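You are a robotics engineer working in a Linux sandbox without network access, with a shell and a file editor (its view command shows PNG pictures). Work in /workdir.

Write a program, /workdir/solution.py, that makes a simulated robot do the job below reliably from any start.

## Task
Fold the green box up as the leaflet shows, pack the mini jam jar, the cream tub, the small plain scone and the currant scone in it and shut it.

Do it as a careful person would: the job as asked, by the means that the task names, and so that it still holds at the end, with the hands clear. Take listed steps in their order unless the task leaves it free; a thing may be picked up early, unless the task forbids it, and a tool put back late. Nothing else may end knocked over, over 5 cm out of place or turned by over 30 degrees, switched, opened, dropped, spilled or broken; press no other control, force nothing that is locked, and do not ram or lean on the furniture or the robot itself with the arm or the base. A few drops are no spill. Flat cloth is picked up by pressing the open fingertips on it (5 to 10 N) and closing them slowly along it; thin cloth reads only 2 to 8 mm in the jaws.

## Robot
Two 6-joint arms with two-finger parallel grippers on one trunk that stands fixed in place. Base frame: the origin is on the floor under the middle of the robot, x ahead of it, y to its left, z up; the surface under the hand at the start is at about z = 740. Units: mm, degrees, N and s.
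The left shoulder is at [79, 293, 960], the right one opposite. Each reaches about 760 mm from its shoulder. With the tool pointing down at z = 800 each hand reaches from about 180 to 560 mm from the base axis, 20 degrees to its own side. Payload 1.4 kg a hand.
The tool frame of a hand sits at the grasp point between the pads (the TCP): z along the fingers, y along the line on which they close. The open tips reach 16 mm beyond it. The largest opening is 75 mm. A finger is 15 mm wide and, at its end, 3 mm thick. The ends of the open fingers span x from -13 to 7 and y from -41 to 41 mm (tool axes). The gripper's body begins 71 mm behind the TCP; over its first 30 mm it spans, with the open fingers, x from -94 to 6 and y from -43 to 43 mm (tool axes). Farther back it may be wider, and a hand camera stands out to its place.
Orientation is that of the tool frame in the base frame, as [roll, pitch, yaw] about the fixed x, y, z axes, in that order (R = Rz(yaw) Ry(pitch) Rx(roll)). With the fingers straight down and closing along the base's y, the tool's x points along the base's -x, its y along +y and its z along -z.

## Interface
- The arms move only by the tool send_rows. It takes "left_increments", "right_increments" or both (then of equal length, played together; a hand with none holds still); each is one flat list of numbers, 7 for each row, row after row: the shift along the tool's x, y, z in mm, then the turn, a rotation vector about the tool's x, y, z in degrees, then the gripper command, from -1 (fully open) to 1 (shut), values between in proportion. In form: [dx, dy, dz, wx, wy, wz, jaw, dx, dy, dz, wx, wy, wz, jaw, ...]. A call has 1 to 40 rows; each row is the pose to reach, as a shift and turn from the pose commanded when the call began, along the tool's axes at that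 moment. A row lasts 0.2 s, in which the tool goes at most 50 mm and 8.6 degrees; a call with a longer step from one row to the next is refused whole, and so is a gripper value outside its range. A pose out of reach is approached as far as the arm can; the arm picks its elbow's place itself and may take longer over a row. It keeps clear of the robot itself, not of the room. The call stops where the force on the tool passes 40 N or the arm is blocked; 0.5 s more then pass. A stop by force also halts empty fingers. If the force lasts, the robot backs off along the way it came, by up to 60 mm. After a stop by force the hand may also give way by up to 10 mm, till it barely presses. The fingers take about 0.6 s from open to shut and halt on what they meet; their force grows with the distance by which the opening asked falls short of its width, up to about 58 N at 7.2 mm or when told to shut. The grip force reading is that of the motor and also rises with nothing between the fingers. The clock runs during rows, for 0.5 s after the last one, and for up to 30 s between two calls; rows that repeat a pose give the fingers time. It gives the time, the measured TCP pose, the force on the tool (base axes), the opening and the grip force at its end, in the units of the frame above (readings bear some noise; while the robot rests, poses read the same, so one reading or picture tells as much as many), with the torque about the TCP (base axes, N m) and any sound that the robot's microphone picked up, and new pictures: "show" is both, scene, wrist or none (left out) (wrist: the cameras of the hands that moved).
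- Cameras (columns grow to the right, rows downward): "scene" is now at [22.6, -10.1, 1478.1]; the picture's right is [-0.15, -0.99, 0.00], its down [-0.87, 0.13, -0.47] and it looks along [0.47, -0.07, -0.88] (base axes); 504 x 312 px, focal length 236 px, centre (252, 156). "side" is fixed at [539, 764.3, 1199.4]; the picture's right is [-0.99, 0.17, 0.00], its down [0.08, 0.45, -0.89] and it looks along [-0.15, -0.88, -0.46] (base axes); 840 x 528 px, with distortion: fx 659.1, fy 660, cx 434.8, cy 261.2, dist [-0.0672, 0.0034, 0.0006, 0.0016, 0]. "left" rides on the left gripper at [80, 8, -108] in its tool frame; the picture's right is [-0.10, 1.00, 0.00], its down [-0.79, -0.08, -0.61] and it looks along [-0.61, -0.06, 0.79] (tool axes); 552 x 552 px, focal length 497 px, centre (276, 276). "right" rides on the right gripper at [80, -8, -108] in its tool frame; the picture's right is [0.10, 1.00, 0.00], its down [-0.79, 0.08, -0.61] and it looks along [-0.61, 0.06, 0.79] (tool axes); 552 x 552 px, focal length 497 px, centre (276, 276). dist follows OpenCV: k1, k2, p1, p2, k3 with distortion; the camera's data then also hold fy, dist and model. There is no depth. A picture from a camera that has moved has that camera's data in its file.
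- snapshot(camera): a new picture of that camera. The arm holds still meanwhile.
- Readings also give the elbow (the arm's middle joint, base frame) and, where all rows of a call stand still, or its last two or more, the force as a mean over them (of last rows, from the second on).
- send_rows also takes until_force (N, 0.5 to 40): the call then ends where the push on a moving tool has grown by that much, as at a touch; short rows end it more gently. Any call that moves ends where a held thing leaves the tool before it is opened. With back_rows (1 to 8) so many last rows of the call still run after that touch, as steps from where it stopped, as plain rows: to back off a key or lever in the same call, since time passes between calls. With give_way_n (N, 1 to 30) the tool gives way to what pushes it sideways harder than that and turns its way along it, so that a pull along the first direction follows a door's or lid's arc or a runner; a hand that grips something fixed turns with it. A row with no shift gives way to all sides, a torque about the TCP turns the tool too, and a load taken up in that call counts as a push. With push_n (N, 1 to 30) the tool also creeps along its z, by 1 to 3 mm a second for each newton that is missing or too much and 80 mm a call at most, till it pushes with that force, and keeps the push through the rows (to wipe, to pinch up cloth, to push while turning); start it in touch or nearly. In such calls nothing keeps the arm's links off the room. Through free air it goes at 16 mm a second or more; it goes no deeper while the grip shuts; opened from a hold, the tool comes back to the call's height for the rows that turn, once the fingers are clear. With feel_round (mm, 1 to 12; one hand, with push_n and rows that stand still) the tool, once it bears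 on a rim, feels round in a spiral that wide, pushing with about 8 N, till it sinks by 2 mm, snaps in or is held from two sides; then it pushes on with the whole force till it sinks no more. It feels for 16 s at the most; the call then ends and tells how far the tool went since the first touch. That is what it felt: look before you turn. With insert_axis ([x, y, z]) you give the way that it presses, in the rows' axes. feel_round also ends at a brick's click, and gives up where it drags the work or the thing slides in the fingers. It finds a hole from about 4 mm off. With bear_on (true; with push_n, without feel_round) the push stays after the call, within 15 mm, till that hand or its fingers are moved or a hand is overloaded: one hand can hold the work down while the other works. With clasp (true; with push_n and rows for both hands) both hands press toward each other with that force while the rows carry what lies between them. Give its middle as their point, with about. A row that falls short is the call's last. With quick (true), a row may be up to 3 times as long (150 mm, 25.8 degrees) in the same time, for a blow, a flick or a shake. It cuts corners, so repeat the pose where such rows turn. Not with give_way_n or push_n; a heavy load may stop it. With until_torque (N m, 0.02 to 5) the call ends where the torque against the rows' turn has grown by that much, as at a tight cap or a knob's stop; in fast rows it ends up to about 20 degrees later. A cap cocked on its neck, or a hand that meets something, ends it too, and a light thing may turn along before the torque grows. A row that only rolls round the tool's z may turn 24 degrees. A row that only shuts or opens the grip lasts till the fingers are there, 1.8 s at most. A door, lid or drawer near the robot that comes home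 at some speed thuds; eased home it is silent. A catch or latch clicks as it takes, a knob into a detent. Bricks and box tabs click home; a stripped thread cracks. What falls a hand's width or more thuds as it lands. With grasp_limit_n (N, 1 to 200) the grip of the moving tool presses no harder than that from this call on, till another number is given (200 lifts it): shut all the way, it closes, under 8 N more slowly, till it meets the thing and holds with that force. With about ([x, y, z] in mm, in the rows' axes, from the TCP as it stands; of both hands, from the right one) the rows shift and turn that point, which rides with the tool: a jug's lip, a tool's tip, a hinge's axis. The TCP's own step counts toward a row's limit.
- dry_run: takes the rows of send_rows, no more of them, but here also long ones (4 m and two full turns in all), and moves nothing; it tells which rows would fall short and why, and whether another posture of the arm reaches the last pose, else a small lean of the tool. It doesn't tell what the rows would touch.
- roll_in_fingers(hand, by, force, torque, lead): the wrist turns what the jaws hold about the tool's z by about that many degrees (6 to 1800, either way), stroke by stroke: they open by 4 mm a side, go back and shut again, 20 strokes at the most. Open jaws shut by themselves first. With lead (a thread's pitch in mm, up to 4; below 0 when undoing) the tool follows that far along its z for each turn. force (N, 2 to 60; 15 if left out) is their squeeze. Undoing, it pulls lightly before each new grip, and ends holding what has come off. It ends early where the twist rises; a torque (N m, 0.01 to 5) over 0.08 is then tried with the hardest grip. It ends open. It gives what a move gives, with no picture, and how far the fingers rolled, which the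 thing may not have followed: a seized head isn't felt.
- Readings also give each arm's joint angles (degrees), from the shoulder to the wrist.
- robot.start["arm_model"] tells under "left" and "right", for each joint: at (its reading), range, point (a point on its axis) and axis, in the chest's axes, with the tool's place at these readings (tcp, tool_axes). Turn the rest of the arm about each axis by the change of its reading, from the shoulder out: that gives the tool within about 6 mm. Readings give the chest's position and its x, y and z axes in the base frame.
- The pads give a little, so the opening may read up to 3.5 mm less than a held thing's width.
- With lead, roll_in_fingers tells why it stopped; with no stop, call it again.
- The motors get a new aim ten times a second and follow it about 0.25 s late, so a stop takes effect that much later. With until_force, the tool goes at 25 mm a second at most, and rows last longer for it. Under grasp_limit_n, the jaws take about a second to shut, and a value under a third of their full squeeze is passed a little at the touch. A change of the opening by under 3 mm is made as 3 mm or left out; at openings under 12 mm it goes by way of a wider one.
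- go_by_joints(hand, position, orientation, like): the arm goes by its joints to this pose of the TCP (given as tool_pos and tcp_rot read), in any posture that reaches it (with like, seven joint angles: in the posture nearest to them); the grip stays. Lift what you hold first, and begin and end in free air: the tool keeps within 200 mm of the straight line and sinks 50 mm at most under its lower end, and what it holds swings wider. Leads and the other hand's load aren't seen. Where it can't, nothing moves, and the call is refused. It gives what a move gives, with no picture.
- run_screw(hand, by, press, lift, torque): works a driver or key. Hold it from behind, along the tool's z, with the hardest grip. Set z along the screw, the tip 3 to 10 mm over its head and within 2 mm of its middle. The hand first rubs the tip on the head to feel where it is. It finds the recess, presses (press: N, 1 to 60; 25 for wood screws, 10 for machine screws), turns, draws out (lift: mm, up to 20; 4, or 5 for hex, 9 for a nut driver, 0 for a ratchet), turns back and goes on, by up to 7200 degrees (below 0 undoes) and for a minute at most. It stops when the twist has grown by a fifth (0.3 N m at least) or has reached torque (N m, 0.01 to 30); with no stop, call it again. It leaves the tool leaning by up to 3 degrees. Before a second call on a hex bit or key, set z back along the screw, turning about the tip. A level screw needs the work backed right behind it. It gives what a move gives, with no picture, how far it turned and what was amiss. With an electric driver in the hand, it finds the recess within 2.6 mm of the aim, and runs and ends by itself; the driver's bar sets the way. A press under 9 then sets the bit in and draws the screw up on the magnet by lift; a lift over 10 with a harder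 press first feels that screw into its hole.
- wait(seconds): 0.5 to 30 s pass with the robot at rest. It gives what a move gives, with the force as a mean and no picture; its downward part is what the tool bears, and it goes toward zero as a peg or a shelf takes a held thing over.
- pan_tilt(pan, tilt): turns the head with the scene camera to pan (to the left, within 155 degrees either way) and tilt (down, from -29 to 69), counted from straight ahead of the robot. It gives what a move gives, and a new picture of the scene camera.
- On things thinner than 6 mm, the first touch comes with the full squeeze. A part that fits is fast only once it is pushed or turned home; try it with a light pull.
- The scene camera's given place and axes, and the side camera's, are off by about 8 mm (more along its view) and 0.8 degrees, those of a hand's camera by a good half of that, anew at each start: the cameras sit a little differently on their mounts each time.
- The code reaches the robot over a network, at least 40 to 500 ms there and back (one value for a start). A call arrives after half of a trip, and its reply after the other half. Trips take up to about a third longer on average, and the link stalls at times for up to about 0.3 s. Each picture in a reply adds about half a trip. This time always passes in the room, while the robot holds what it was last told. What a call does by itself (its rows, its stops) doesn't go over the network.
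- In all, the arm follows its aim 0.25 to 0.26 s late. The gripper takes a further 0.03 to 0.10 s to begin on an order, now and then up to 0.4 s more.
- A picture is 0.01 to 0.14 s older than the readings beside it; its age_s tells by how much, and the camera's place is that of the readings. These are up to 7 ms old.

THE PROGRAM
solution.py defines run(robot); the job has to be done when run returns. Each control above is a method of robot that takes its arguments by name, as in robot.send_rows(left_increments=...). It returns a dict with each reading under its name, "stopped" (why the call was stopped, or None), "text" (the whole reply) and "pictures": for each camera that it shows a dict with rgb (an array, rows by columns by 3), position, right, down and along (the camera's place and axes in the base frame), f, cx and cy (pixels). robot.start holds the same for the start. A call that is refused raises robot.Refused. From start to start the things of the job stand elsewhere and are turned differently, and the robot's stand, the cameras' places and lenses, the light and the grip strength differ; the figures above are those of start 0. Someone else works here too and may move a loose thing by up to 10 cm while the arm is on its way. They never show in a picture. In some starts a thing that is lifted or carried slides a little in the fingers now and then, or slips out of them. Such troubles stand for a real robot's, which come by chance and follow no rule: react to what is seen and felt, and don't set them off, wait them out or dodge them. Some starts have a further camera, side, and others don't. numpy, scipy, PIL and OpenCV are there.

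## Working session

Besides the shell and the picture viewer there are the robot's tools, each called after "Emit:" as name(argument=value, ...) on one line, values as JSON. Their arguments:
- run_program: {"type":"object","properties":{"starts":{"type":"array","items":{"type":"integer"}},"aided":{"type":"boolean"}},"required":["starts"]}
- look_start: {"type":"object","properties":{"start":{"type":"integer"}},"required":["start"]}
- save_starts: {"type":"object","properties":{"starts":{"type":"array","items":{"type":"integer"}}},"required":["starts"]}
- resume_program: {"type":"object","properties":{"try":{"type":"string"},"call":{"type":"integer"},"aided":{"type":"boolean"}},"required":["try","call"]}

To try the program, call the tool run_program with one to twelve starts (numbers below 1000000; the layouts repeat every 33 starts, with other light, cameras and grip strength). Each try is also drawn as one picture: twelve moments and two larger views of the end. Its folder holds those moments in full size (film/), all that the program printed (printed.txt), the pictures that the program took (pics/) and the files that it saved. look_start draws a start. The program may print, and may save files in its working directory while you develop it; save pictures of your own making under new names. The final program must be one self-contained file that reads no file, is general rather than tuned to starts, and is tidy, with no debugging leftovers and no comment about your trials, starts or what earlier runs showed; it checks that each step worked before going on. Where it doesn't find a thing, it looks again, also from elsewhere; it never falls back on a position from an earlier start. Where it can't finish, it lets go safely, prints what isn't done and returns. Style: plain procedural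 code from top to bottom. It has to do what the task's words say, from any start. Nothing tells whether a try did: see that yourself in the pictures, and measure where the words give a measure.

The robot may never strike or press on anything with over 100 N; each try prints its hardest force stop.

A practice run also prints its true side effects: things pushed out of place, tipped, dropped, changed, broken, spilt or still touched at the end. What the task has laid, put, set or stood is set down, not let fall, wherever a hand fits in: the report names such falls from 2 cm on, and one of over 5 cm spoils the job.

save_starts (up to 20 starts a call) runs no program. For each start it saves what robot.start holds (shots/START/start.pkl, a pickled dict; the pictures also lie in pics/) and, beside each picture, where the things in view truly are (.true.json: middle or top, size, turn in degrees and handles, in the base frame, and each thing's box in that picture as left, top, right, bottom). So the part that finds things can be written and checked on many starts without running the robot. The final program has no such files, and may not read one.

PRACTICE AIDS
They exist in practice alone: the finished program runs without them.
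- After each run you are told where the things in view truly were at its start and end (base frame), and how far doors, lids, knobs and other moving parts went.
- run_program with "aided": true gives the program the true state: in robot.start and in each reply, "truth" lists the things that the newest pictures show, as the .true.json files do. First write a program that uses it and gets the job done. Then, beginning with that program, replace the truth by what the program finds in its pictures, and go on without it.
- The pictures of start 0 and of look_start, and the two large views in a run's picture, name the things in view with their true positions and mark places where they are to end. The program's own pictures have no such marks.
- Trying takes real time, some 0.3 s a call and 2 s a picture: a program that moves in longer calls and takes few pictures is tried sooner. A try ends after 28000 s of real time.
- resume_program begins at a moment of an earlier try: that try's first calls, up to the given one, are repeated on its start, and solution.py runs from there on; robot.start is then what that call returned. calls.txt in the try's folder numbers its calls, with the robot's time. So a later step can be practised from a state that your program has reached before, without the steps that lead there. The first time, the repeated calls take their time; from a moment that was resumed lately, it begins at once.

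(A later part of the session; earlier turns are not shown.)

Emit:
run_program(starts=[330,334,335,336,338,340,342,343,348,349,350,351], aided=true)

```text
start 330: the program ran to its end; ended at 551 s after 299 calls; force stops 13, the hardest at 40 N; side effects: none; picture: runs/093_start330/film.png
truly, at the start (base frame, mm): green box middle [370.0, 30.0, 741.0], turned -78.0 degrees; mini jam jar middle [456.0, -272.0, 761.0], turned -39.0 degrees; green box inside top [374.0, 31.0, 743.0], turned -78.0 degrees; cream tub middle [361.0, -325.0, 757.0], turned 85.0 degrees; small plain scone middle [455.0, 258.0, 758.0], turned 121.0 degrees; currant scone middle [578.0, 277.0, 758.0], turned 146.0 degrees; flat-topped fir biscuit middle [349.0, 518.0, 785.0], turned -90.0 degrees; gingerbread side wall middle [399.0, 501.0, 784.0], turned -90.0 degrees; red door biscuit middle [299.0, 551.0, 777.0], turned -90.0 degrees; gingerbread fence middle [299.0, 468.0, 770.0], turned -90.0 degrees; pointed fir biscuit middle [349.0, 422.0, 791.0], turned -90.0 degrees; gingerbread roof panel middle [449.0, 470.0, 798.0], turned -90.0 degrees; striped candy cane middle [299.0, 384.0, 786.0], turned -90.0 degrees; slotted biscuit stand middle [399.0, 470.0, 751.0], turned -90.0 degrees; gingerbread chimney middle [399.0, 387.0, 784.0], turned -90.0 degrees; doorway gable middle [499.0, 470.0, 815.0], turned -90.0 degrees
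truly, at the end (base frame, mm): green box middle [551.0, 1.0, 742.0], turned -90.0 degrees; mini jam jar middle [482.0, -438.0, 761.0], turned -63.0 degrees; green box inside top [555.0, 1.0, 743.0], turned -90.0 degrees; cream tub middle [363.0, -439.0, 757.0], turned 64.0 degrees; small plain scone middle [620.0, 376.0, 758.0], turned 136.0 degrees; currant scone middle [639.0, 255.0, 758.0], turned 145.0 degrees; striped candy cane middle [299.0, 384.0, 786.0], turned -90.0 degrees; pointed fir biscuit middle [349.0, 422.0, 791.0], turned -90.0 degrees; gingerbread fence middle [299.0, 468.0, 770.0], turned -90.0 degrees; gingerbread chimney middle [399.0, 387.0, 784.0], turned -90.0 degrees; flat-topped fir biscuit middle [349.0, 518.0, 785.0], turned -90.0 degrees; gingerbread side wall middle [399.0, 501.0, 784.0], turned -90.0 degrees; red door biscuit middle [299.0, 551.0, 777.0], turned -90.0 degrees; gingerbread roof panel middle [449.0, 470.0, 798.0], turned -90.0 degrees; slotted biscuit stand middle [399.0, 470.0, 751.0], turned -90.0 degrees; doorway gable middle [499.0, 470.0, 815.0], turned -90.0 degrees
truly, parts that move: green box right front ear turns from 90 (shut) to 0 (open) degrees: -0 at the start, -0.9 to 0.1 on the way, -0.9 at the end; green box front wall turns from 90 (shut) to 0 (open) degrees: 0 at the start, 0 to 129.8 on the way, 68.4 at the end; green box back wall turns from 90 (shut) to 0 (open) degrees: -0 at the start, -0.1 to 49.7 on the way, 15.8 at the end; green box left outer wall turns from 90 (shut) to 0 (open) degrees: 0 at the start, 0 to 2.6 on the way, 0 at the end; green box left front ear turns from 90 (shut) to 0 (open) degrees: -0 at the start, -0.9 to -0 on the way, -0.8 at the end; green box left back ear turns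 from 90 (shut) to 0 (open) degrees: 0 at the start, 0 to 0 on the way, 0 at the end; green box left wall top turns from 90 (shut) to 0 (open) degrees: 0 at the start, 0 to 0.6 on the way, 0.1 at the end; green box right outer wall turns from 90 (shut) to 0 (open) degrees: 0 at the start, 0 to 0.6 on the way, 0 at the end
Not done: the box is not folded, packed, shut. Reason: the front wall does not stay up.

start 334: the program ran to its end; ended at 606 s after 267 calls; force stops 0; side effects: none; picture: runs/093_start334/film.png
truly, at the start (base frame, mm): green box middle [445.0, 59.0, 741.0], turned -79.0 degrees; mini jam jar middle [374.0, -241.0, 761.0], turned 53.0 degrees; green box inside top [449.0, 60.0, 743.0], turned -79.0 degrees; cream tub middle [462.0, -248.0, 757.0], turned -144.0 degrees; small plain scone middle [606.0, 343.0, 758.0], turned 78.0 degrees; currant scone middle [445.0, 377.0, 758.0], turned -150.0 degrees; green box left front ear middle [330.0, 168.0, 741.0], turned to -0.0 degrees (shut 90.0, open 0.0); green box left wall top middle [414.0, 229.0, 741.0], turned to 0.0 degrees (shut 90.0, open 0.0); green box left outer wall middle [420.0, 194.0, 741.0], turned to 0.0 degrees (shut 90.0, open 0.0); green box left inner wall middle [407.0, 264.0, 741.0], turned to 0.0 degrees (shut 90.0, open 0.0); green box front wall middle [353.0, 42.0, 741.0], turned to 0.0 degrees (shut 90.0, open 0.0); green box right front ear middle [377.0, -83.0, 741.0], turned to -0.0 degrees (shut 90.0, open 0.0); green box left back ear middle [514.0, 202.0, 741.0], turned to 0.0 degrees (shut 90.0, open 0.0); green box right outer wall middle [470.0, -75.0, 741.0], turned to 0.0 degrees (shut 90.0, open 0.0); green box back wall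 middle [538.0, 77.0, 741.0], turned to -0.0 degrees (shut 90.0, open 0.0); green box right wall top middle [477.0, -111.0, 741.0], turned to 0.0 degrees (shut 90.0, open 0.0)
truly, at the end (base frame, mm): green box middle [413.0, 57.0, 747.0], turned -94.0 degrees; mini jam jar middle [373.0, -377.0, 761.0], turned 27.0 degrees; green box inside top [417.0, 57.0, 748.0], turned -94.0 degrees; cream tub middle [476.0, -381.0, 757.0], turned -162.0 degrees; small plain scone middle [606.0, 343.0, 758.0], turned 78.0 degrees; currant scone middle [519.0, 415.0, 758.0], turned -147.0 degrees; striped candy cane middle [349.0, 534.0, 786.0], turned -90.0 degrees; pointed fir biscuit middle [399.0, 572.0, 791.0], turned -90.0 degrees; gingerbread chimney middle [449.0, 537.0, 784.0], turned -90.0 degrees; gingerbread fence middle [349.0, 618.0, 770.0], turned -90.0 degrees; green box left inner wall middle [428.0, 265.0, 747.0], turned to -0.0 degrees (shut 90.0, open 0.0); green box left front ear middle [330.0, 191.0, 756.0], turned to 0.1 degrees (shut 90.0, open 0.0); flat-topped fir biscuit middle [399.0, 668.0, 785.0], turned -90.0 degrees; green box left wall top middle [426.0, 229.0, 747.0], turned to 0.3 degrees (shut 90.0, open 0.0); gingerbread side wall middle [449.0, 651.0, 784.0], turned -90.0 degrees; gingerbread roof panel middle [499.0, 620.0, 798.0], turned -90.0 degrees
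truly, parts that move: green box left front ear turns from 90 (shut) to 0 (open) degrees: -0 at the start, -0 to 0.1 on the way, 0.1 at the end; green box left wall top turns from 90 (shut) to 0 (open) degrees: 0 at the start, 0 to 0.6 on the way, 0.3 at the end; green box left outer wall turns from 90 (shut) to 0 (open) degrees: 0 at the start, -0.1 to 0.2 on the way, 0.1 at the end; green box left inner wall turns from 90 (shut) to 0 (open) degrees: 0 at the start, 0 to 0 on the way, -0 at the end; green box front wall turns from 90 (shut) to 0 (open) degrees: 0 at the start, 0 to 0.5 on the way, 0.2 at the end; green box right front ear turns from 90 (shut) to 0 (open) degrees: -0 at the start, -0 to 0.2 on the way, 0.2 at the end; green box left back ear turns from 90 (shut) to 0 (open) degrees: 0 at the start, 0 to 0 on the way, 0 at the end; green box right outer wall turns from 90 (shut) to 0 (open) degrees: 0 at the start, -0.1 to 0.1 on the way, 0 at the end
Not done: the box is not folded, packed, shut. Reason: the front wall does not stay up.

start 335: the program ran to its end; ended at 948 s after 439 calls; force stops 0; side effects: none; picture: runs/093_start335/film.png
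truly, at the start (base frame, mm): green box middle [424.0, -45.0, 741.0], turned -93.0 degrees; mini jam jar middle [596.0, -234.0, 761.0], turned 9.0 degrees; green box inside top [428.0, -45.0, 743.0], turned -93.0 degrees; cream tub middle [608.0, -349.0, 757.0], turned -147.0 degrees; small plain scone middle [475.0, 287.0, 758.0], turned -122.0 degrees; currant scone middle [633.0, 294.0, 758.0], turned 71.0 degrees; striped candy cane middle [399.0, 384.0, 786.0], turned -90.0 degrees; gingerbread fence middle [399.0, 468.0, 770.0], turned -90.0 degrees; red door biscuit middle [399.0, 551.0, 777.0], turned -90.0 degrees; pointed fir biscuit middle [449.0, 422.0, 791.0], turned -90.0 degrees; flat-topped fir biscuit middle [449.0, 518.0, 785.0], turned -90.0 degrees; gingerbread side wall middle [499.0, 501.0, 784.0], turned -90.0 degrees; gingerbread chimney middle [499.0, 387.0, 784.0], turned -90.0 degrees; slotted biscuit stand middle [499.0, 470.0, 751.0], turned -90.0 degrees; gingerbread roof panel middle [549.0, 470.0, 798.0], turned -90.0 degrees; green box right inner wall middle [413.0, -254.0, 741.0], turned to 0.0 degrees (shut 90.0, open 0.0)
truly, at the end (base frame, mm): green box middle [394.0, 0.0, 741.0], turned -88.0 degrees; mini jam jar middle [414.0, -18.0, 764.0], turned 7.0 degrees; green box inside top [398.0, 0.0, 743.0], turned -88.0 degrees; cream tub middle [369.0, -47.0, 760.0], turned -142.0 degrees; small plain scone middle [412.0, 43.0, 761.0], turned -117.0 degrees; currant scone middle [365.0, 14.0, 761.0], turned 73.0 degrees; striped candy cane middle [399.0, 384.0, 786.0], turned -90.0 degrees; gingerbread fence middle [399.0, 468.0, 770.0], turned -90.0 degrees; pointed fir biscuit middle [449.0, 422.0, 791.0], turned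 -90.0 degrees; red door biscuit middle [399.0, 551.0, 777.0], turned -90.0 degrees; flat-topped fir biscuit middle [449.0, 518.0, 785.0], turned -90.0 degrees; gingerbread chimney middle [499.0, 387.0, 784.0], turned -90.0 degrees; gingerbread side wall middle [499.0, 501.0, 784.0], turned -90.0 degrees; slotted biscuit stand middle [499.0, 470.0, 751.0], turned -90.0 degrees; gingerbread roof panel middle [549.0, 470.0, 798.0], turned -90.0 degrees; doorway gable middle [599.0, 470.0, 815.0], turned -90.0 degrees
truly, parts that move: green box right inner wall turns from 90 (shut) to 0 (open) degrees: 0 at the start, 0 to 107.8 on the way, 96.8 at the end; green box right wall top turns from 90 (shut) to 0 (open) degrees: 0 at the start, -0.1 to 98.5 on the way, 82.5 at the end; green box front wall turns from 90 (shut) to 0 (open) degrees: 0 at the start, 0 to 158.3 on the way, 89.2 at the end; green box right front ear turns from 90 (shut) to 0 (open) degrees: -0 at the start, -67.9 to 172 on the way, 89.5 at the end; green box left front ear turns from 90 (shut) to 0 (open) degrees: -0 at the start, -67.9 to 172 on the way, 89.5 at the end; green box right outer wall turns from 90 (shut) to 0 (open) degrees: 0 at the start, 0 to 90.4 on the way, 89.6 at the end; green box left outer wall turns from 90 (shut) to 0 (open) degrees: 0 at the start, 0 to 90.4 on the way, 89.6 at the end; green box back wall turns from 90 (shut) to 0 (open) degrees: -0 at the start, -0 to 91.1 on the way, 91.1 at the end

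start 336: the program ran to its end; ended at 1071 s after 484 calls; force stops 0; side effects: none; picture: runs/093_start336/film.png
truly, at the start (base frame, mm): green box middle [392.0, 68.0, 741.0], turned -65.0 degrees; mini jam jar middle [389.0, -235.0, 761.0], turned -72.0 degrees; green box inside top [396.0, 70.0, 743.0], turned -65.0 degrees; cream tub middle [402.0, -354.0, 757.0], turned 17.0 degrees; small plain scone middle [439.0, 351.0, 758.0], turned -115.0 degrees; currant scone middle [547.0, 378.0, 758.0], turned 37.0 degrees; green box left back ear middle [424.0, 223.0, 741.0], turned to 0.0 degrees (shut 90.0, open 0.0); green box left wall top middle [320.0, 225.0, 741.0], turned to 0.0 degrees (shut 90.0, open 0.0); green box left inner wall middle [305.0, 258.0, 741.0], turned to 0.0 degrees (shut 90.0, open 0.0); green box left outer wall middle [335.0, 192.0, 741.0], turned to 0.0 degrees (shut 90.0, open 0.0); green box left lid wing middle [514.0, 253.0, 741.0], turned to 0.0 degrees (shut 90.0, open 0.0); green box front wall middle [307.0, 29.0, 741.0], turned to 0.0 degrees (shut 90.0, open 0.0); green box right front ear middle [361.0, -87.0, 741.0], turned to -0.0 degrees (shut 90.0, open 0.0); green box left front ear middle [254.0, 145.0, 741.0], turned to -0.0 degrees (shut 90.0, open 0.0); gingerbread chimney middle [399.0, 487.0, 784.0], turned -90.0 degrees; green box back wall middle [478.0, 108.0, 741.0], turned to -0.0 degrees (shut 90.0, open 0.0)
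truly, at the end (base frame, mm): green box middle [383.0, 49.0, 741.0], turned -91.0 degrees; mini jam jar middle [408.0, 88.0, 764.0], turned -81.0 degrees; green box inside top [387.0, 49.0, 743.0], turned -91.0 degrees; cream tub middle [405.0, 28.0, 760.0], turned 26.0 degrees; small plain scone middle [359.0, 68.0, 761.0], turned -124.0 degrees; currant scone middle [356.0, 7.0, 761.0], turned 28.0 degrees; striped candy cane middle [299.0, 484.0, 786.0], turned -90.0 degrees; pointed fir biscuit middle [349.0, 522.0, 791.0], turned -90.0 degrees; gingerbread chimney middle [399.0, 487.0, 784.0], turned -90.0 degrees; gingerbread fence middle [299.0, 568.0, 770.0], turned -90.0 degrees; gingerbread roof panel middle [449.0, 570.0, 798.0], turned -90.0 degrees; flat-topped fir biscuit middle [349.0, 618.0, 785.0], turned -90.0 degrees; gingerbread side wall middle [399.0, 601.0, 784.0], turned -90.0 degrees; slotted biscuit stand middle [399.0, 570.0, 751.0], turned -90.0 degrees; red door biscuit middle [299.0, 651.0, 777.0], turned -90.0 degrees; doorway gable middle [499.0, 570.0, 815.0], turned -90.0 degrees
truly, parts that move: green box left back ear turns from 90 (shut) to 0 (open) degrees: 0 at the start, -1.2 to 169.2 on the way, 89.6 at the end; green box left wall top turns from 90 (shut) to 0 (open) degrees: 0 at the start, 0 to 98.8 on the way, 81.9 at the end; green box left inner wall turns from 90 (shut) to 0 (open) degrees: 0 at the start, 0 to 108.8 on the way, 97.4 at the end; green box left outer wall turns from 90 (shut) to 0 (open) degrees: 0 at the start, 0 to 90.4 on the way, 89.6 at the end; green box left lid wing turns from 90 (shut) to 0 (open) degrees: 0 at the start, 0 to 172 on the way, 91.1 at the end; green box front wall turns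 from 90 (shut) to 0 (open) degrees: 0 at the start, 0 to 158.9 on the way, 89.2 at the end; green box right front ear turns from 90 (shut) to 0 (open) degrees: -0 at the start, -69.1 to 172 on the way, 89.5 at the end; green box left front ear turns from 90 (shut) to 0 (open) degrees: -0 at the start, -69.1 to 172 on the way, 89.5 at the end

start 338: the program ran to its end; ended at 1030 s after 452 calls; force stops 0; side effects: none; picture: runs/093_start338/film.png
truly, at the start (base frame, mm): green box middle [389.0, 12.0, 741.0], turned -64.0 degrees; mini jam jar middle [333.0, -405.0, 761.0], turned 57.0 degrees; green box inside top [393.0, 14.0, 743.0], turned -64.0 degrees; cream tub middle [532.0, -333.0, 757.0], turned 112.0 degrees; small plain scone middle [568.0, 296.0, 758.0], turned 69.0 degrees; currant scone middle [421.0, 262.0, 758.0], turned 127.0 degrees; green box left outer wall middle [330.0, 135.0, 741.0], turned to 0.0 degrees (shut 90.0, open 0.0); green box left wall top middle [314.0, 168.0, 741.0], turned to 0.0 degrees (shut 90.0, open 0.0); green box left front ear middle [250.0, 87.0, 741.0], turned to -0.0 degrees (shut 90.0, open 0.0); green box left inner wall middle [299.0, 200.0, 741.0], turned to 0.0 degrees (shut 90.0, open 0.0); green box left back ear middle [418.0, 167.0, 741.0], turned to 0.0 degrees (shut 90.0, open 0.0); green box front wall middle [304.0, -29.0, 741.0], turned to 0.0 degrees (shut 90.0, open 0.0); green box back wall middle [474.0, 53.0, 741.0], turned to -0.0 degrees (shut 90.0, open 0.0); green box right front ear middle [360.0, -143.0, 741.0], turned to -0.0 degrees (shut 90.0, open 0.0); green box left lid wing middle [508.0, 199.0, 741.0], turned to 0.0 degrees (shut 90.0, open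 0.0); green box lid middle [558.0, 93.0, 741.0], turned to -0.0 degrees (shut 90.0, open 0.0)
truly, at the end (base frame, mm): green box middle [393.0, 12.0, 741.0], turned -89.0 degrees; mini jam jar middle [372.0, -36.0, 764.0], turned 78.0 degrees; green box inside top [397.0, 12.0, 743.0], turned -89.0 degrees; cream tub middle [418.0, 60.0, 760.0], turned 120.0 degrees; small plain scone middle [370.0, 29.0, 761.0], turned 71.0 degrees; currant scone middle [414.0, -5.0, 761.0], turned 130.0 degrees; striped candy cane middle [349.0, 434.0, 786.0], turned -90.0 degrees; pointed fir biscuit middle [399.0, 472.0, 791.0], turned -90.0 degrees; gingerbread fence middle [349.0, 518.0, 770.0], turned -90.0 degrees; gingerbread chimney middle [449.0, 437.0, 784.0], turned -90.0 degrees; flat-topped fir biscuit middle [399.0, 568.0, 785.0], turned -90.0 degrees; red door biscuit middle [349.0, 601.0, 777.0], turned -90.0 degrees; gingerbread side wall middle [449.0, 551.0, 784.0], turned -90.0 degrees; gingerbread roof panel middle [499.0, 520.0, 798.0], turned -90.0 degrees; slotted biscuit stand middle [449.0, 520.0, 751.0], turned -90.0 degrees; doorway gable middle [549.0, 520.0, 815.0], turned -90.0 degrees
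truly, parts that move: green box left outer wall turns from 90 (shut) to 0 (open) degrees: 0 at the start, 0 to 90.4 on the way, 89.6 at the end; green box left wall top turns from 90 (shut) to 0 (open) degrees: 0 at the start, 0 to 98.6 on the way, 82.3 at the end; green box left front ear turns from 90 (shut) to 0 (open) degrees: -0 at the start, -71.6 to 172 on the way, 89.6 at the end; green box left inner wall turns from 90 (shut) to 0 (open) degrees: 0 at the start, 0 to 109.9 on the way, 97 at the end; green box left back ear turns from 90 (shut) to 0 (open) degrees: 0 at the start, -1.2 to 170.1 on the way, 89.6 at the end; green box front wall turns from 90 (shut) to 0 (open) degrees: 0 at the start, 0 to 159.4 on the way, 89.2 at the end; green box back wall turns from 90 (shut) to 0 (open) degrees: -0 at the start, -0 to 91.1 on the way, 91.1 at the end; green box right front ear turns from 90 (shut) to 0 (open) degrees: -0 at the start, -71.6 to 172 on the way, 89.5 at the end

start 340: the program ran to its end; ended at 1033 s after 488 calls; force stops 1, the hardest at 40 N; side effects: none; picture: runs/093_start340/film.png
truly, at the start (base frame, mm): green box middle [408.0, 127.0, 741.0], turned -57.0 degrees; mini jam jar middle [449.0, -279.0, 761.0], turned -21.0 degrees; green box inside top [411.0, 129.0, 743.0], turned -57.0 degrees; cream tub middle [483.0, -362.0, 757.0], turned -26.0 degrees; small plain scone middle [550.0, 396.0, 758.0], turned -25.0 degrees; currant scone middle [409.0, 374.0, 758.0], turned 73.0 degrees; striped candy cane middle [399.0, 484.0, 786.0], turned -90.0 degrees; gingerbread fence middle [399.0, 568.0, 770.0], turned -90.0 degrees; pointed fir biscuit middle [449.0, 522.0, 791.0], turned -90.0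 degrees; red door biscuit middle [399.0, 651.0, 777.0], turned -90.0 degrees; flat-topped fir biscuit middle [449.0, 618.0, 785.0], turned -90.0 degrees; green box left inner wall middle [295.0, 303.0, 741.0], turned to 0.0 degrees (shut 90.0, open 0.0); gingerbread chimney middle [499.0, 487.0, 784.0], turned -90.0 degrees; green box left wall top middle [314.0, 273.0, 741.0], turned to 0.0 degrees (shut 90.0, open 0.0); gingerbread side wall middle [499.0, 601.0, 784.0], turned -90.0 degrees; slotted biscuit stand middle [499.0, 570.0, 751.0], turned -90.0 degrees
truly, at the end (base frame, mm): green box middle [384.0, 28.0, 741.0], turned -89.0 degrees; mini jam jar middle [411.0, 69.0, 764.0], turned -23.0 degrees; green box inside top [388.0, 28.0, 743.0], turned -89.0 degrees; cream tub middle [408.0, 7.0, 760.0], turned -18.0 degrees; small plain scone middle [361.0, 45.0, 761.0], turned -34.0 degrees; currant scone middle [363.0, -14.0, 761.0], turned 59.0 degrees; striped candy cane middle [399.0, 484.0, 786.0], turned -90.0 degrees; pointed fir biscuit middle [449.0, 522.0, 791.0], turned -90.0 degrees; gingerbread fence middle [399.0, 568.0, 770.0], turned -90.0 degrees; gingerbread chimney middle [499.0, 487.0, 784.0], turned -90.0 degrees; flat-topped fir biscuit middle [449.0, 618.0, 785.0], turned -90.0 degrees; gingerbread side wall middle [499.0, 601.0, 784.0], turned -90.0 degrees; green box left wall top middle [382.0, 128.0, 808.0], turned to 89.7 degrees (shut 90.0, open 0.0); slotted biscuit stand middle [499.0, 570.0, 751.0], turned -90.0 degrees; gingerbread roof panel middle [549.0, 570.0, 798.0], turned -90.0 degrees; green box left front ear middle [348.0, 128.0, 774.0], turned to 89.5 degrees (shut 90.0, open 0.0)
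truly, parts that move: green box left inner wall turns from 90 (shut) to 0 (open) degrees: 0 at the start, 0 to 107.9 on the way, 89.7 at the end; green box left wall top turns from 90 (shut) to 0 (open) degrees: 0 at the start, 0 to 98.4 on the way, 89.7 at the end; green box left outer wall turns from 90 (shut) to 0 (open) degrees: 0 at the start, 0 to 90.4 on the way, 89.6 at the end; green box left back ear turns from 90 (shut) to 0 (open) degrees: 0 at the start, -1.2 to 168.9 on the way, 89.6 at the end; green box front wall turns from 90 (shut) to 0 (open) degrees: 0 at the start, 0 to 151.3 on the way, 89.2 at the end; green box left front ear turns from 90 (shut) to 0 (open) degrees: -0 at the start, -43.1 to 172 on the way, 89.5 at the end; green box back wall turns from 90 (shut) to 0 (open) degrees: -0 at the start, -0 to 91.1 on the way, 91.1 at the end; green box right outer wall turns from 90 (shut) to 0 (open) degrees: 0 at the start, 0 to 90.4 on the way, 89.6 at the end

start 342: the program ran to its end; ended at 1233 s after 596 calls; force stops 1, the hardest at 40 N; side effects: none; picture: runs/093_start342/film.png
truly, at the start (base frame, mm): green box middle [367.0, -13.0, 741.0], turned -82.0 degrees; mini jam jar middle [324.0, -343.0, 761.0], turned 73.0 degrees; green box inside top [371.0, -12.0, 743.0], turned -82.0 degrees; cream tub middle [479.0, -371.0, 757.0], turned -134.0 degrees; small plain scone middle [545.0, 155.0, 761.0], turned 162.0 degrees; currant scone middle [440.0, 213.0, 758.0], turned 109.0 degrees; green box left front ear middle [257.0, 101.0, 741.0], turned to -0.0 degrees (shut 90.0, open 0.0); green box right inner wall middle [396.0, -219.0, 741.0], turned to 0.0 degrees (shut 90.0, open 0.0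); green box right wall top middle [391.0, -184.0, 741.0], turned to 0.0 degrees (shut 90.0, open 0.0); green box right front ear middle [292.0, -152.0, 741.0], turned to -0.0 degrees (shut 90.0, open 0.0); green box front wall middle [273.0, -26.0, 741.0], turned to 0.0 degrees (shut 90.0, open 0.0); green box right outer wall middle [386.0, -148.0, 741.0], turned to 0.0 degrees (shut 90.0, open 0.0); green box left outer wall middle [348.0, 122.0, 741.0], turned to -0.0 degrees (shut 90.0, open 0.0); green box left wall top middle [343.0, 158.0, 741.0], turned to -0.0 degrees (shut 90.0, open 0.0); green box left inner wall middle [338.0, 194.0, 741.0], turned to 0.0 degrees (shut 90.0, open 0.0); green box right back ear middle [477.0, -126.0, 741.0], turned to 0.0 degrees (shut 90.0, open 0.0)
truly, at the end (base frame, mm): green box middle [362.0, -30.0, 741.0], turned -105.0 degrees; mini jam jar middle [395.0, 2.0, 764.0], turned 89.0 degrees; green box inside top [366.0, -31.0, 743.0], turned -105.0 degrees; cream tub middle [384.0, -59.0, 760.0], turned -137.0 degrees; small plain scone middle [333.0, -13.0, 761.0], turned 161.0 degrees; currant scone middle [317.0, -73.0, 761.0], turned 103.0 degrees; striped candy cane middle [299.0, 384.0, 786.0], turned -90.0 degrees; pointed fir biscuit middle [349.0, 422.0, 791.0], turned -90.0 degrees; gingerbread fence middle [299.0, 468.0, 770.0], turned -90.0 degrees; gingerbread chimney middle [399.0, 387.0, 784.0], turned -90.0 degrees; flat-topped fir biscuit middle [349.0, 518.0, 785.0], turned -90.0 degrees; gingerbread side wall middle [399.0, 501.0, 784.0], turned -90.0 degrees; red door biscuit middle [299.0, 551.0, 777.0], turned -90.0 degrees; gingerbread roof panel middle [449.0, 470.0, 798.0], turned -90.0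 degrees; slotted biscuit stand middle [399.0, 470.0, 751.0], turned -90.0 degrees; doorway gable middle [499.0, 470.0, 815.0], turned -90.0 degrees
truly, parts that move: green box left front ear turns from 90 (shut) to 0 (open) degrees: -0 at the start, -67 to 172 on the way, 89.6 at the end; green box right inner wall turns from 90 (shut) to 0 (open) degrees: 0 at the start, -0.1 to 109.8 on the way, 97 at the end; green box right wall top turns from 90 (shut) to 0 (open) degrees: 0 at the start, 0 to 98.6 on the way, 82.3 at the end; green box right front ear turns from 90 (shut) to 0 (open) degrees: -0 at the start, -67 to 172 on the way, 89.5 at the end; green box front wall turns from 90 (shut) to 0 (open) degrees: 0 at the start, 0 to 157.9 on the way, 89.2 at the end; green box right outer wall turns from 90 (shut) to 0 (open) degrees: 0 at the start, 0 to 90.4 on the way, 89.6 at the end; green box left outer wall turns from 90 (shut) to 0 (open) degrees: -0 at the start, -0.1 to 90.4 on the way, 89.6 at the end; green box left wall top turns from 90 (shut) to 0 (open) degrees: -0 at the start, -0 to 99 on the way, 94.1 at the end

start 343: the program ran to its end; ended at 996 s after 480 calls; force stops 0; side effects: none; picture: runs/093_start343/film.png
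truly, at the start (base frame, mm): green box middle [320.0, -7.0, 741.0], turned -108.0 degrees; mini jam jar middle [527.0, -205.0, 761.0], turned 76.0 degrees; green box inside top [324.0, -8.0, 743.0], turned -108.0 degrees; cream tub middle [434.0, -286.0, 757.0], turned 33.0 degrees; small plain scone middle [387.0, 321.0, 758.0], turned 10.0 degrees; currant scone middle [572.0, 281.0, 758.0], turned 140.0 degrees; green box left front ear middle [270.0, 143.0, 741.0], turned to -0.0 degrees (shut 90.0, open 0.0); green box left outer wall middle [361.0, 123.0, 741.0], turned to 0.0 degrees (shut 90.0, open 0.0); green box left wall top middle [372.0, 158.0, 741.0], turned to 0.0 degrees (shut 90.0, open 0.0); green box left inner wall middle [383.0, 192.0, 741.0], turned to 0.0 degrees (shut 90.0, open 0.0); green box front wall middle [230.0, 22.0, 741.0], turned to 0.0 degrees (shut 90.0, open 0.0); green box left back ear middle [448.0, 87.0, 741.0], turned to 0.0 degrees (shut 90.0, open 0.0); green box right inner wall middle [257.0, -206.0, 741.0], turned to 0.0 degrees (shut 90.0, open 0.0); green box back wall middle [411.0, -35.0, 741.0], turned to -0.0 degrees (shut 90.0, open 0.0); striped candy cane middle [299.0, 434.0, 786.0], turned -90.0 degrees; green box right wall top middle [268.0, -171.0, 741.0], turned to 0.0 degrees (shut 90.0, open 0.0)
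truly, at the end (base frame, mm): green box middle [384.0, 32.0, 741.0], turned -90.0 degrees; mini jam jar middle [406.0, 14.0, 764.0], turned 65.0 degrees; green box inside top [388.0, 32.0, 743.0], turned -90.0 degrees; cream tub middle [405.0, 74.0, 760.0], turned 36.0 degrees; small plain scone middle [356.0, -11.0, 761.0], turned 6.0 degrees; currant scone middle [353.0, 50.0, 761.0], turned 145.0 degrees; striped candy cane middle [299.0, 434.0, 786.0], turned -90.0 degrees; pointed fir biscuit middle [349.0, 472.0, 791.0], turned -90.0 degrees; gingerbread chimney middle [399.0, 437.0, 784.0], turned -90.0 degrees; gingerbread fence middle [299.0, 518.0, 770.0], turned -90.0 degrees; flat-topped fir biscuit middle [349.0, 568.0, 785.0], turned -90.0 degrees; gingerbread side wall middle [399.0, 551.0, 784.0], turned -90.0 degrees; gingerbread roof panel middle [449.0, 520.0, 798.0], turned -90.0 degrees; red door biscuit middle [299.0, 601.0, 777.0], turned -90.0 degrees; slotted biscuit stand middle [399.0, 520.0, 751.0], turned -90.0 degrees; doorway gable middle [499.0, 520.0, 815.0], turned -90.0 degrees
truly, parts that move: green box left front ear turns from 90 (shut) to 0 (open) degrees: -0 at the start, -69.5 to 172 on the way, 89.5 at the end; green box left outer wall turns from 90 (shut) to 0 (open) degrees: 0 at the start, 0 to 90.4 on the way, 89.6 at the end; green box left wall top turns from 90 (shut) to 0 (open) degrees: 0 at the start, 0 to 98.3 on the way, 82.8 at the end; green box left inner wall turns from 90 (shut) to 0 (open) degrees: 0 at the start, 0 to 111.3 on the way, 96.5 at the end; green box front wall turns from 90 (shut) to 0 (open) degrees: 0 at the start, 0 to 159.1 on the way, 89.2 at the end; green box left back ear turns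 from 90 (shut) to 0 (open) degrees: 0 at the start, -0.1 to 170 on the way, 89.6 at the end; green box right inner wall turns from 90 (shut) to 0 (open) degrees: 0 at the start, 0 to 110.4 on the way, 96.9 at the end; green box back wall turns from 90 (shut) to 0 (open) degrees: -0 at the start, -0.1 to 91.1 on the way, 91.1 at the end

start 348: the program ran to its end; ended at 463 s after 226 calls; force stops 0; side effects: none; picture: runs/093_start348/film.png
truly, at the start (base frame, mm): green box middle [407.0, 86.0, 741.0], turned -67.0 degrees; mini jam jar middle [585.0, -174.0, 761.0], turned -96.0 degrees; green box inside top [411.0, 87.0, 743.0], turned -67.0 degrees; cream tub middle [542.0, -253.0, 757.0], turned -158.0 degrees; small plain scone middle [693.0, 331.0, 758.0], turned 124.0 degrees; currant scone middle [427.0, 429.0, 758.0], turned 156.0 degrees; green box right front ear middle [371.0, -68.0, 741.0], turned to -0.0 degrees (shut 90.0, open 0.0); green box front wall middle [321.0, 49.0, 741.0], turned to 0.0 degrees (shut 90.0, open 0.0); green box right outer wall middle [461.0, -40.0, 741.0], turned to 0.0 degrees (shut 90.0, open 0.0); green box right wall top middle [475.0, -74.0, 741.0], turned to 0.0 degrees (shut 90.0, open 0.0); green box right inner wall middle [489.0, -107.0, 741.0], turned to 0.0 degrees (shut 90.0, open 0.0); green box left front ear middle [272.0, 167.0, 741.0], turned to -0.0 degrees (shut 90.0, open 0.0); green box left outer wall middle [354.0, 211.0, 741.0], turned to 0.0 degrees (shut 90.0, open 0.0); green box left wall top middle [340.0, 245.0, 741.0], turned to 0.0 degrees (shut 90.0, open 0.0); green box left inner wall middle [326.0, 278.0, 741.0], turned to 0.0 degrees (shut 90.0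, open 0.0); green box left back ear middle [444.0, 239.0, 741.0], turned to 0.0 degrees (shut 90.0, open 0.0)
truly, at the end (base frame, mm): green box middle [453.0, 94.0, 742.0], turned -86.0 degrees; mini jam jar middle [602.0, -349.0, 761.0], turned -115.0 degrees; green box inside top [457.0, 94.0, 743.0], turned -86.0 degrees; cream tub middle [542.0, -253.0, 757.0], turned -158.0 degrees; small plain scone middle [693.0, 331.0, 758.0], turned 124.0 degrees; currant scone middle [562.0, 447.0, 758.0], turned 155.0 degrees; striped candy cane middle [399.0, 534.0, 786.0], turned -90.0 degrees; pointed fir biscuit middle [449.0, 572.0, 791.0], turned -90.0 degrees; gingerbread chimney middle [499.0, 537.0, 784.0], turned -90.0 degrees; green box left inner wall middle [437.0, 302.0, 743.0], turned to -0.0 degrees (shut 90.0, open 0.0); gingerbread fence middle [399.0, 618.0, 770.0], turned -90.0 degrees; green box left front ear middle [350.0, 214.0, 743.0], turned to 0.0 degrees (shut 90.0, open 0.0); green box left wall top middle [440.0, 266.0, 742.0], turned to 0.4 degrees (shut 90.0, open 0.0); green box left outer wall middle [442.0, 230.0, 742.0], turned to 0.4 degrees (shut 90.0, open 0.0); flat-topped fir biscuit middle [449.0, 668.0, 785.0], turned -90.0 degrees; red door biscuit middle [399.0, 701.0, 777.0], turned -90.0 degrees
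truly, parts that move: green box right front ear turns from 90 (shut) to 0 (open) degrees: -0 at the start, -0 to -0 on the way, 0 at the end; green box front wall turns from 90 (shut) to 0 (open) degrees: 0 at the start, 0 to 6.3 on the way, 1.7 at the end; green box right outer wall turns from 90 (shut) to 0 (open) degrees: 0 at the start, 0 to 0.1 on the way, 0 at the end; green box right wall top turns from 90 (shut) to 0 (open) degrees: 0 at the start, 0 to 0.5 on the way, 0.4 at the end; green box right inner wall turns from 90 (shut) to 0 (open) degrees: 0 at the start, 0 to 0 on the way, -0 at the end; green box left front ear turns from 90 (shut) to 0 (open) degrees: -0 at the start, -0 to -0 on the way, 0 at the end; green box left outer wall turns from 90 (shut) to 0 (open) degrees: 0 at the start, 0 to 1.4 on the way, 0.4 at the end; green box left wall top turns from 90 (shut) to 0 (open) degrees: 0 at the start, 0 to 0.4 on the way, 0.4 at the end
Not done: the box is not folded, packed, shut. Reason: the front wall does not stay up.

start 349: the program ran to its end; ended at 902 s after 464 calls; force stops 0; side effects: none; picture: runs/093_start349/film.png
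truly, at the start (base frame, mm): green box middle [438.0, 12.0, 742.0], turned -52.0 degrees; mini jam jar middle [612.0, -181.0, 763.0], turned 169.0 degrees; green box inside top [441.0, 15.0, 743.0], turned -52.0 degrees; cream tub middle [644.0, -316.0, 757.0], turned -81.0 degrees; small plain scone middle [704.0, 350.0, 758.0], turned -103.0 degrees; currant scone middle [605.0, 318.0, 758.0], turned 13.0 degrees; striped candy cane middle [449.0, 484.0, 786.0], turned -90.0 degrees; gingerbread fence middle [449.0, 568.0, 770.0], turned -90.0 degrees; red door biscuit middle [449.0, 651.0, 777.0], turned -90.0 degrees; pointed fir biscuit middle [499.0, 522.0, 791.0], turned -90.0 degrees; flat-topped fir biscuit middle [499.0, 618.0, 785.0], turned -90.0 degrees; gingerbread chimney middle [549.0, 487.0, 784.0], turned -90.0 degrees; gingerbread side wall middle [549.0, 601.0, 784.0], turned -90.0 degrees; slotted biscuit stand middle [549.0, 570.0, 751.0], turned -90.0 degrees; gingerbread roof panel middle [599.0, 570.0, 798.0], turned -90.0 degrees; doorway gable middle [649.0, 570.0, 815.0], turned -90.0 degrees
truly, at the end (base frame, mm): green box middle [396.0, 2.0, 741.0], turned -90.0 degrees; mini jam jar middle [420.0, -19.0, 764.0], turned 149.0 degrees; green box inside top [400.0, 2.0, 743.0], turned -90.0 degrees; cream tub middle [375.0, 16.0, 760.0], turned -80.0 degrees; small plain scone middle [419.0, 45.0, 761.0], turned -126.0 degrees; currant scone middle [371.0, -46.0, 761.0], turned 10.0 degrees; striped candy cane middle [449.0, 484.0, 786.0], turned -90.0 degrees; gingerbread fence middle [449.0, 568.0, 770.0], turned -90.0 degrees; pointed fir biscuit middle [499.0, 522.0, 791.0], turned -90.0 degrees; gingerbread chimney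 middle [549.0, 487.0, 784.0], turned -90.0 degrees; flat-topped fir biscuit middle [499.0, 618.0, 785.0], turned -90.0 degrees; green box left wall top middle [397.0, 102.0, 808.0], turned to 81.1 degrees (shut 90.0, open 0.0); gingerbread side wall middle [549.0, 601.0, 784.0], turned -90.0 degrees; green box right wall top middle [395.0, -98.0, 808.0], turned to 82.0 degrees (shut 90.0, open 0.0); slotted biscuit stand middle [549.0, 570.0, 751.0], turned -90.0 degrees; green box left front ear middle [362.0, 102.0, 774.0], turned to 89.6 degrees (shut 90.0, open 0.0)
truly, parts that move: green box left inner wall turns from 90 (shut) to 0 (open) degrees: -0 at the start, -0 to 102.9 on the way, 98.2 at the end; green box left wall top turns from 90 (shut) to 0 (open) degrees: -0 at the start, -0 to 98.7 on the way, 81.1 at the end; green box left back ear turns from 90 (shut) to 0 (open) degrees: 0 at the start, -1.2 to 166.9 on the way, 89.6 at the end; green box right front ear turns from 90 (shut) to 0 (open) degrees: -0 at the start, -66.4 to 172 on the way, 89.5 at the end; green box left outer wall turns from 90 (shut) to 0 (open) degrees: -0 at the start, -0 to 90.4 on the way, 89.6 at the end; green box back wall turns from 90 (shut) to 0 (open) degrees: 0 at the start, 0 to 91.2 on the way, 91.1 at the end; green box front wall turns from 90 (shut) to 0 (open) degrees: -0 at the start, -0 to 158 on the way, 89.2 at the end; green box left front ear turns from 90 (shut) to 0 (open) degrees: -0 at the start, -66.4 to 172 on the way, 89.6 at the end

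start 350: the program ran to its end; ended at 961 s after 485 calls; force stops 0; side effects: none; picture: runs/093_start350/film.png
truly, at the start (base frame, mm): green box middle [299.0, 128.0, 741.0], turned -89.0 degrees; mini jam jar middle [521.0, -304.0, 761.0], turned 155.0 degrees; green box inside top [303.0, 128.0, 743.0], turned -89.0 degrees; cream tub middle [485.0, -123.0, 757.0], turned -170.0 degrees; small plain scone middle [552.0, 321.0, 758.0], turned -25.0 degrees; currant scone middle [481.0, 414.0, 758.0], turned 76.0 degrees; striped candy cane middle [299.0, 484.0, 786.0], turned -90.0 degrees; gingerbread fence middle [299.0, 568.0, 770.0], turned -90.0 degrees; red door biscuit middle [299.0, 651.0, 777.0], turned -90.0 degrees; flat-topped fir biscuit middle [349.0, 618.0, 785.0], turned -90.0 degrees; pointed fir biscuit middle [349.0, 522.0, 791.0], turned -90.0 degrees; gingerbread side wall middle [399.0, 601.0, 784.0], turned -90.0 degrees; gingerbread chimney middle [399.0, 487.0, 784.0], turned -90.0 degrees; gingerbread roof panel middle [449.0, 570.0, 798.0], turned -90.0 degrees; slotted biscuit stand middle [399.0, 570.0, 751.0], turned -90.0 degrees; doorway gable middle [499.0, 570.0, 815.0], turned -90.0 degrees
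truly, at the end (base frame, mm): green box middle [384.0, 55.0, 741.0], turned -91.0 degrees; mini jam jar middle [405.0, 34.0, 764.0], turned 154.0 degrees; green box inside top [388.0, 55.0, 743.0], turned -91.0 degrees; cream tub middle [405.0, 95.0, 760.0], turned 170.0 degrees; small plain scone middle [359.0, 13.0, 761.0], turned -31.0 degrees; currant scone middle [355.0, 73.0, 761.0], turned -12.0 degrees; striped candy cane middle [299.0, 484.0, 786.0], turned -90.0 degrees; pointed fir biscuit middle [349.0, 522.0, 791.0], turned -90.0 degrees; gingerbread chimney middle [399.0, 487.0, 784.0], turned -90.0 degrees; gingerbread fence middle [299.0, 568.0, 770.0], turned -90.0 degrees; gingerbread roof panel middle [449.0, 570.0, 798.0], turned -90.0 degrees; flat-topped fir biscuit middle [349.0, 618.0, 785.0], turned -90.0 degrees; gingerbread side wall middle [399.0, 601.0, 784.0], turned -90.0 degrees; slotted biscuit stand middle [399.0, 570.0, 751.0], turned -90.0 degrees; red door biscuit middle [299.0, 651.0, 777.0], turned -90.0 degrees; doorway gable middle [499.0, 570.0, 815.0], turned -90.0 degrees
truly, parts that move: green box left inner wall turns from 90 (shut) to 0 (open) degrees: 0 at the start, 0 to 110.7 on the way, 86.4 at the end; green box left wall top turns from 90 (shut) to 0 (open) degrees: 0 at the start, 0 to 98.3 on the way, 93 at the end; green box left outer wall turns from 90 (shut) to 0 (open) degrees: 0 at the start, -0.1 to 90.4 on the way, 89.6 at the end; green box front wall turns from 90 (shut) to 0 (open) degrees: 0 at the start, 0 to 152 on the way, 89.2 at the end; green box back wall turns from 90 (shut) to 0 (open) degrees: -0 at the start, -0 to 91.1 on the way, 91.1 at the end; green box left front ear turns from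 90 (shut) to 0 (open) degrees: -0 at the start, -46.4 to 172 on the way, 89.5 at the end; green box right outer wall turns from 90 (shut) to 0 (open) degrees: 0 at the start, -0.1 to 90.4 on the way, 89.6 at the end; green box right front ear turns from 90 (shut) to 0 (open) degrees: -0 at the start, -46.4 to 172 on the way, 89.5 at the end

start 351: the program ran to its end; ended at 1132 s after 472 calls; force stops 0; side effects: none; picture: runs/093_start351/film.png
truly, at the start (base frame, mm): green box middle [354.0, -98.0, 741.0], turned -66.0 degrees; mini jam jar middle [296.0, -387.0, 761.0], turned 178.0 degrees; green box inside top [358.0, -96.0, 743.0], turned -66.0 degrees; cream tub middle [484.0, -531.0, 757.0], turned -179.0 degrees; small plain scone middle [545.0, 112.0, 758.0], turned -65.0 degrees; currant scone middle [364.0, 230.0, 758.0], turned 9.0 degrees; green box left outer wall middle [298.0, 27.0, 741.0], turned to 0.0 degrees (shut 90.0, open 0.0); green box left wall top middle [284.0, 60.0, 741.0], turned to 0.0 degrees (shut 90.0, open 0.0); green box left inner wall middle [269.0, 93.0, 741.0], turned to 0.0 degrees (shut 90.0, open 0.0); green box left front ear middle [217.0, -19.0, 741.0], turned to -0.0 degrees (shut 90.0, open 0.0); green box left back ear middle [387.0, 57.0, 741.0], turned to 0.0 degrees (shut 90.0, open 0.0); green box right front ear middle [321.0, -252.0, 741.0], turned to -0.0 degrees (shut 90.0, open 0.0); green box right outer wall middle [410.0, -222.0, 741.0], turned to 0.0 degrees (shut 90.0, open 0.0); green box front wall middle [268.0, -136.0, 741.0], turned to 0.0 degrees (shut 90.0, open 0.0); green box right wall top middle [425.0, -256.0, 741.0], turned to 0.0 degrees (shut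 90.0, open 0.0); green box right inner wall middle [439.0, -288.0, 741.0], turned to 0.0 degrees (shut 90.0, open 0.0)
truly, at the end (base frame, mm): green box middle [393.0, -81.0, 741.0], turned -92.0 degrees; mini jam jar middle [414.0, -102.0, 764.0], turned -146.0 degrees; green box inside top [397.0, -81.0, 743.0], turned -92.0 degrees; cream tub middle [418.0, -40.0, 760.0], turned 165.0 degrees; small plain scone middle [372.0, -62.0, 761.0], turned -45.0 degrees; currant scone middle [362.0, -124.0, 761.0], turned 19.0 degrees; striped candy cane middle [299.0, 334.0, 786.0], turned -90.0 degrees; gingerbread fence middle [299.0, 418.0, 770.0], turned -90.0 degrees; pointed fir biscuit middle [349.0, 372.0, 791.0], turned -90.0 degrees; flat-topped fir biscuit middle [349.0, 468.0, 785.0], turned -90.0 degrees; red door biscuit middle [299.0, 501.0, 777.0], turned -90.0 degrees; gingerbread side wall middle [399.0, 451.0, 784.0], turned -90.0 degrees; gingerbread chimney middle [399.0, 337.0, 784.0], turned -90.0 degrees; gingerbread roof panel middle [449.0, 420.0, 798.0], turned -90.0 degrees; slotted biscuit stand middle [399.0, 420.0, 751.0], turned -90.0 degrees; doorway gable middle [499.0, 420.0, 815.0], turned -90.0 degrees
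truly, parts that move: green box left outer wall turns from 90 (shut) to 0 (open) degrees: 0 at the start, 0 to 90.4 on the way, 89.6 at the end; green box left wall top turns from 90 (shut) to 0 (open) degrees: 0 at the start, 0 to 98.3 on the way, 83.9 at the end; green box left inner wall turns from 90 (shut) to 0 (open) degrees: 0 at the start, 0 to 108.7 on the way, 95.4 at the end; green box left front ear turns from 90 (shut) to 0 (open) degrees: -0 at the start, -69.1 to 172 on the way, 89.5 at the end; green box left back ear turns from 90 (shut) to 0 (open) degrees: 0 at the start, -1.3 to 169.9 on the way, 89.6 at the end; green box right front ear turns from 90 (shut) to 0 (open) degrees: -0 at the start, -69.1 to 172 on the way, 89.5 at the end; green box right outer wall turns from 90 (shut) to 0 (open) degrees: 0 at the start, -0.1 to 90.4 on the way, 89.6 at the end; green box front wall turns from 90 (shut) to 0 (open) degrees: 0 at the start, 0 to 158.8 on the way, 89.2 at the end
```

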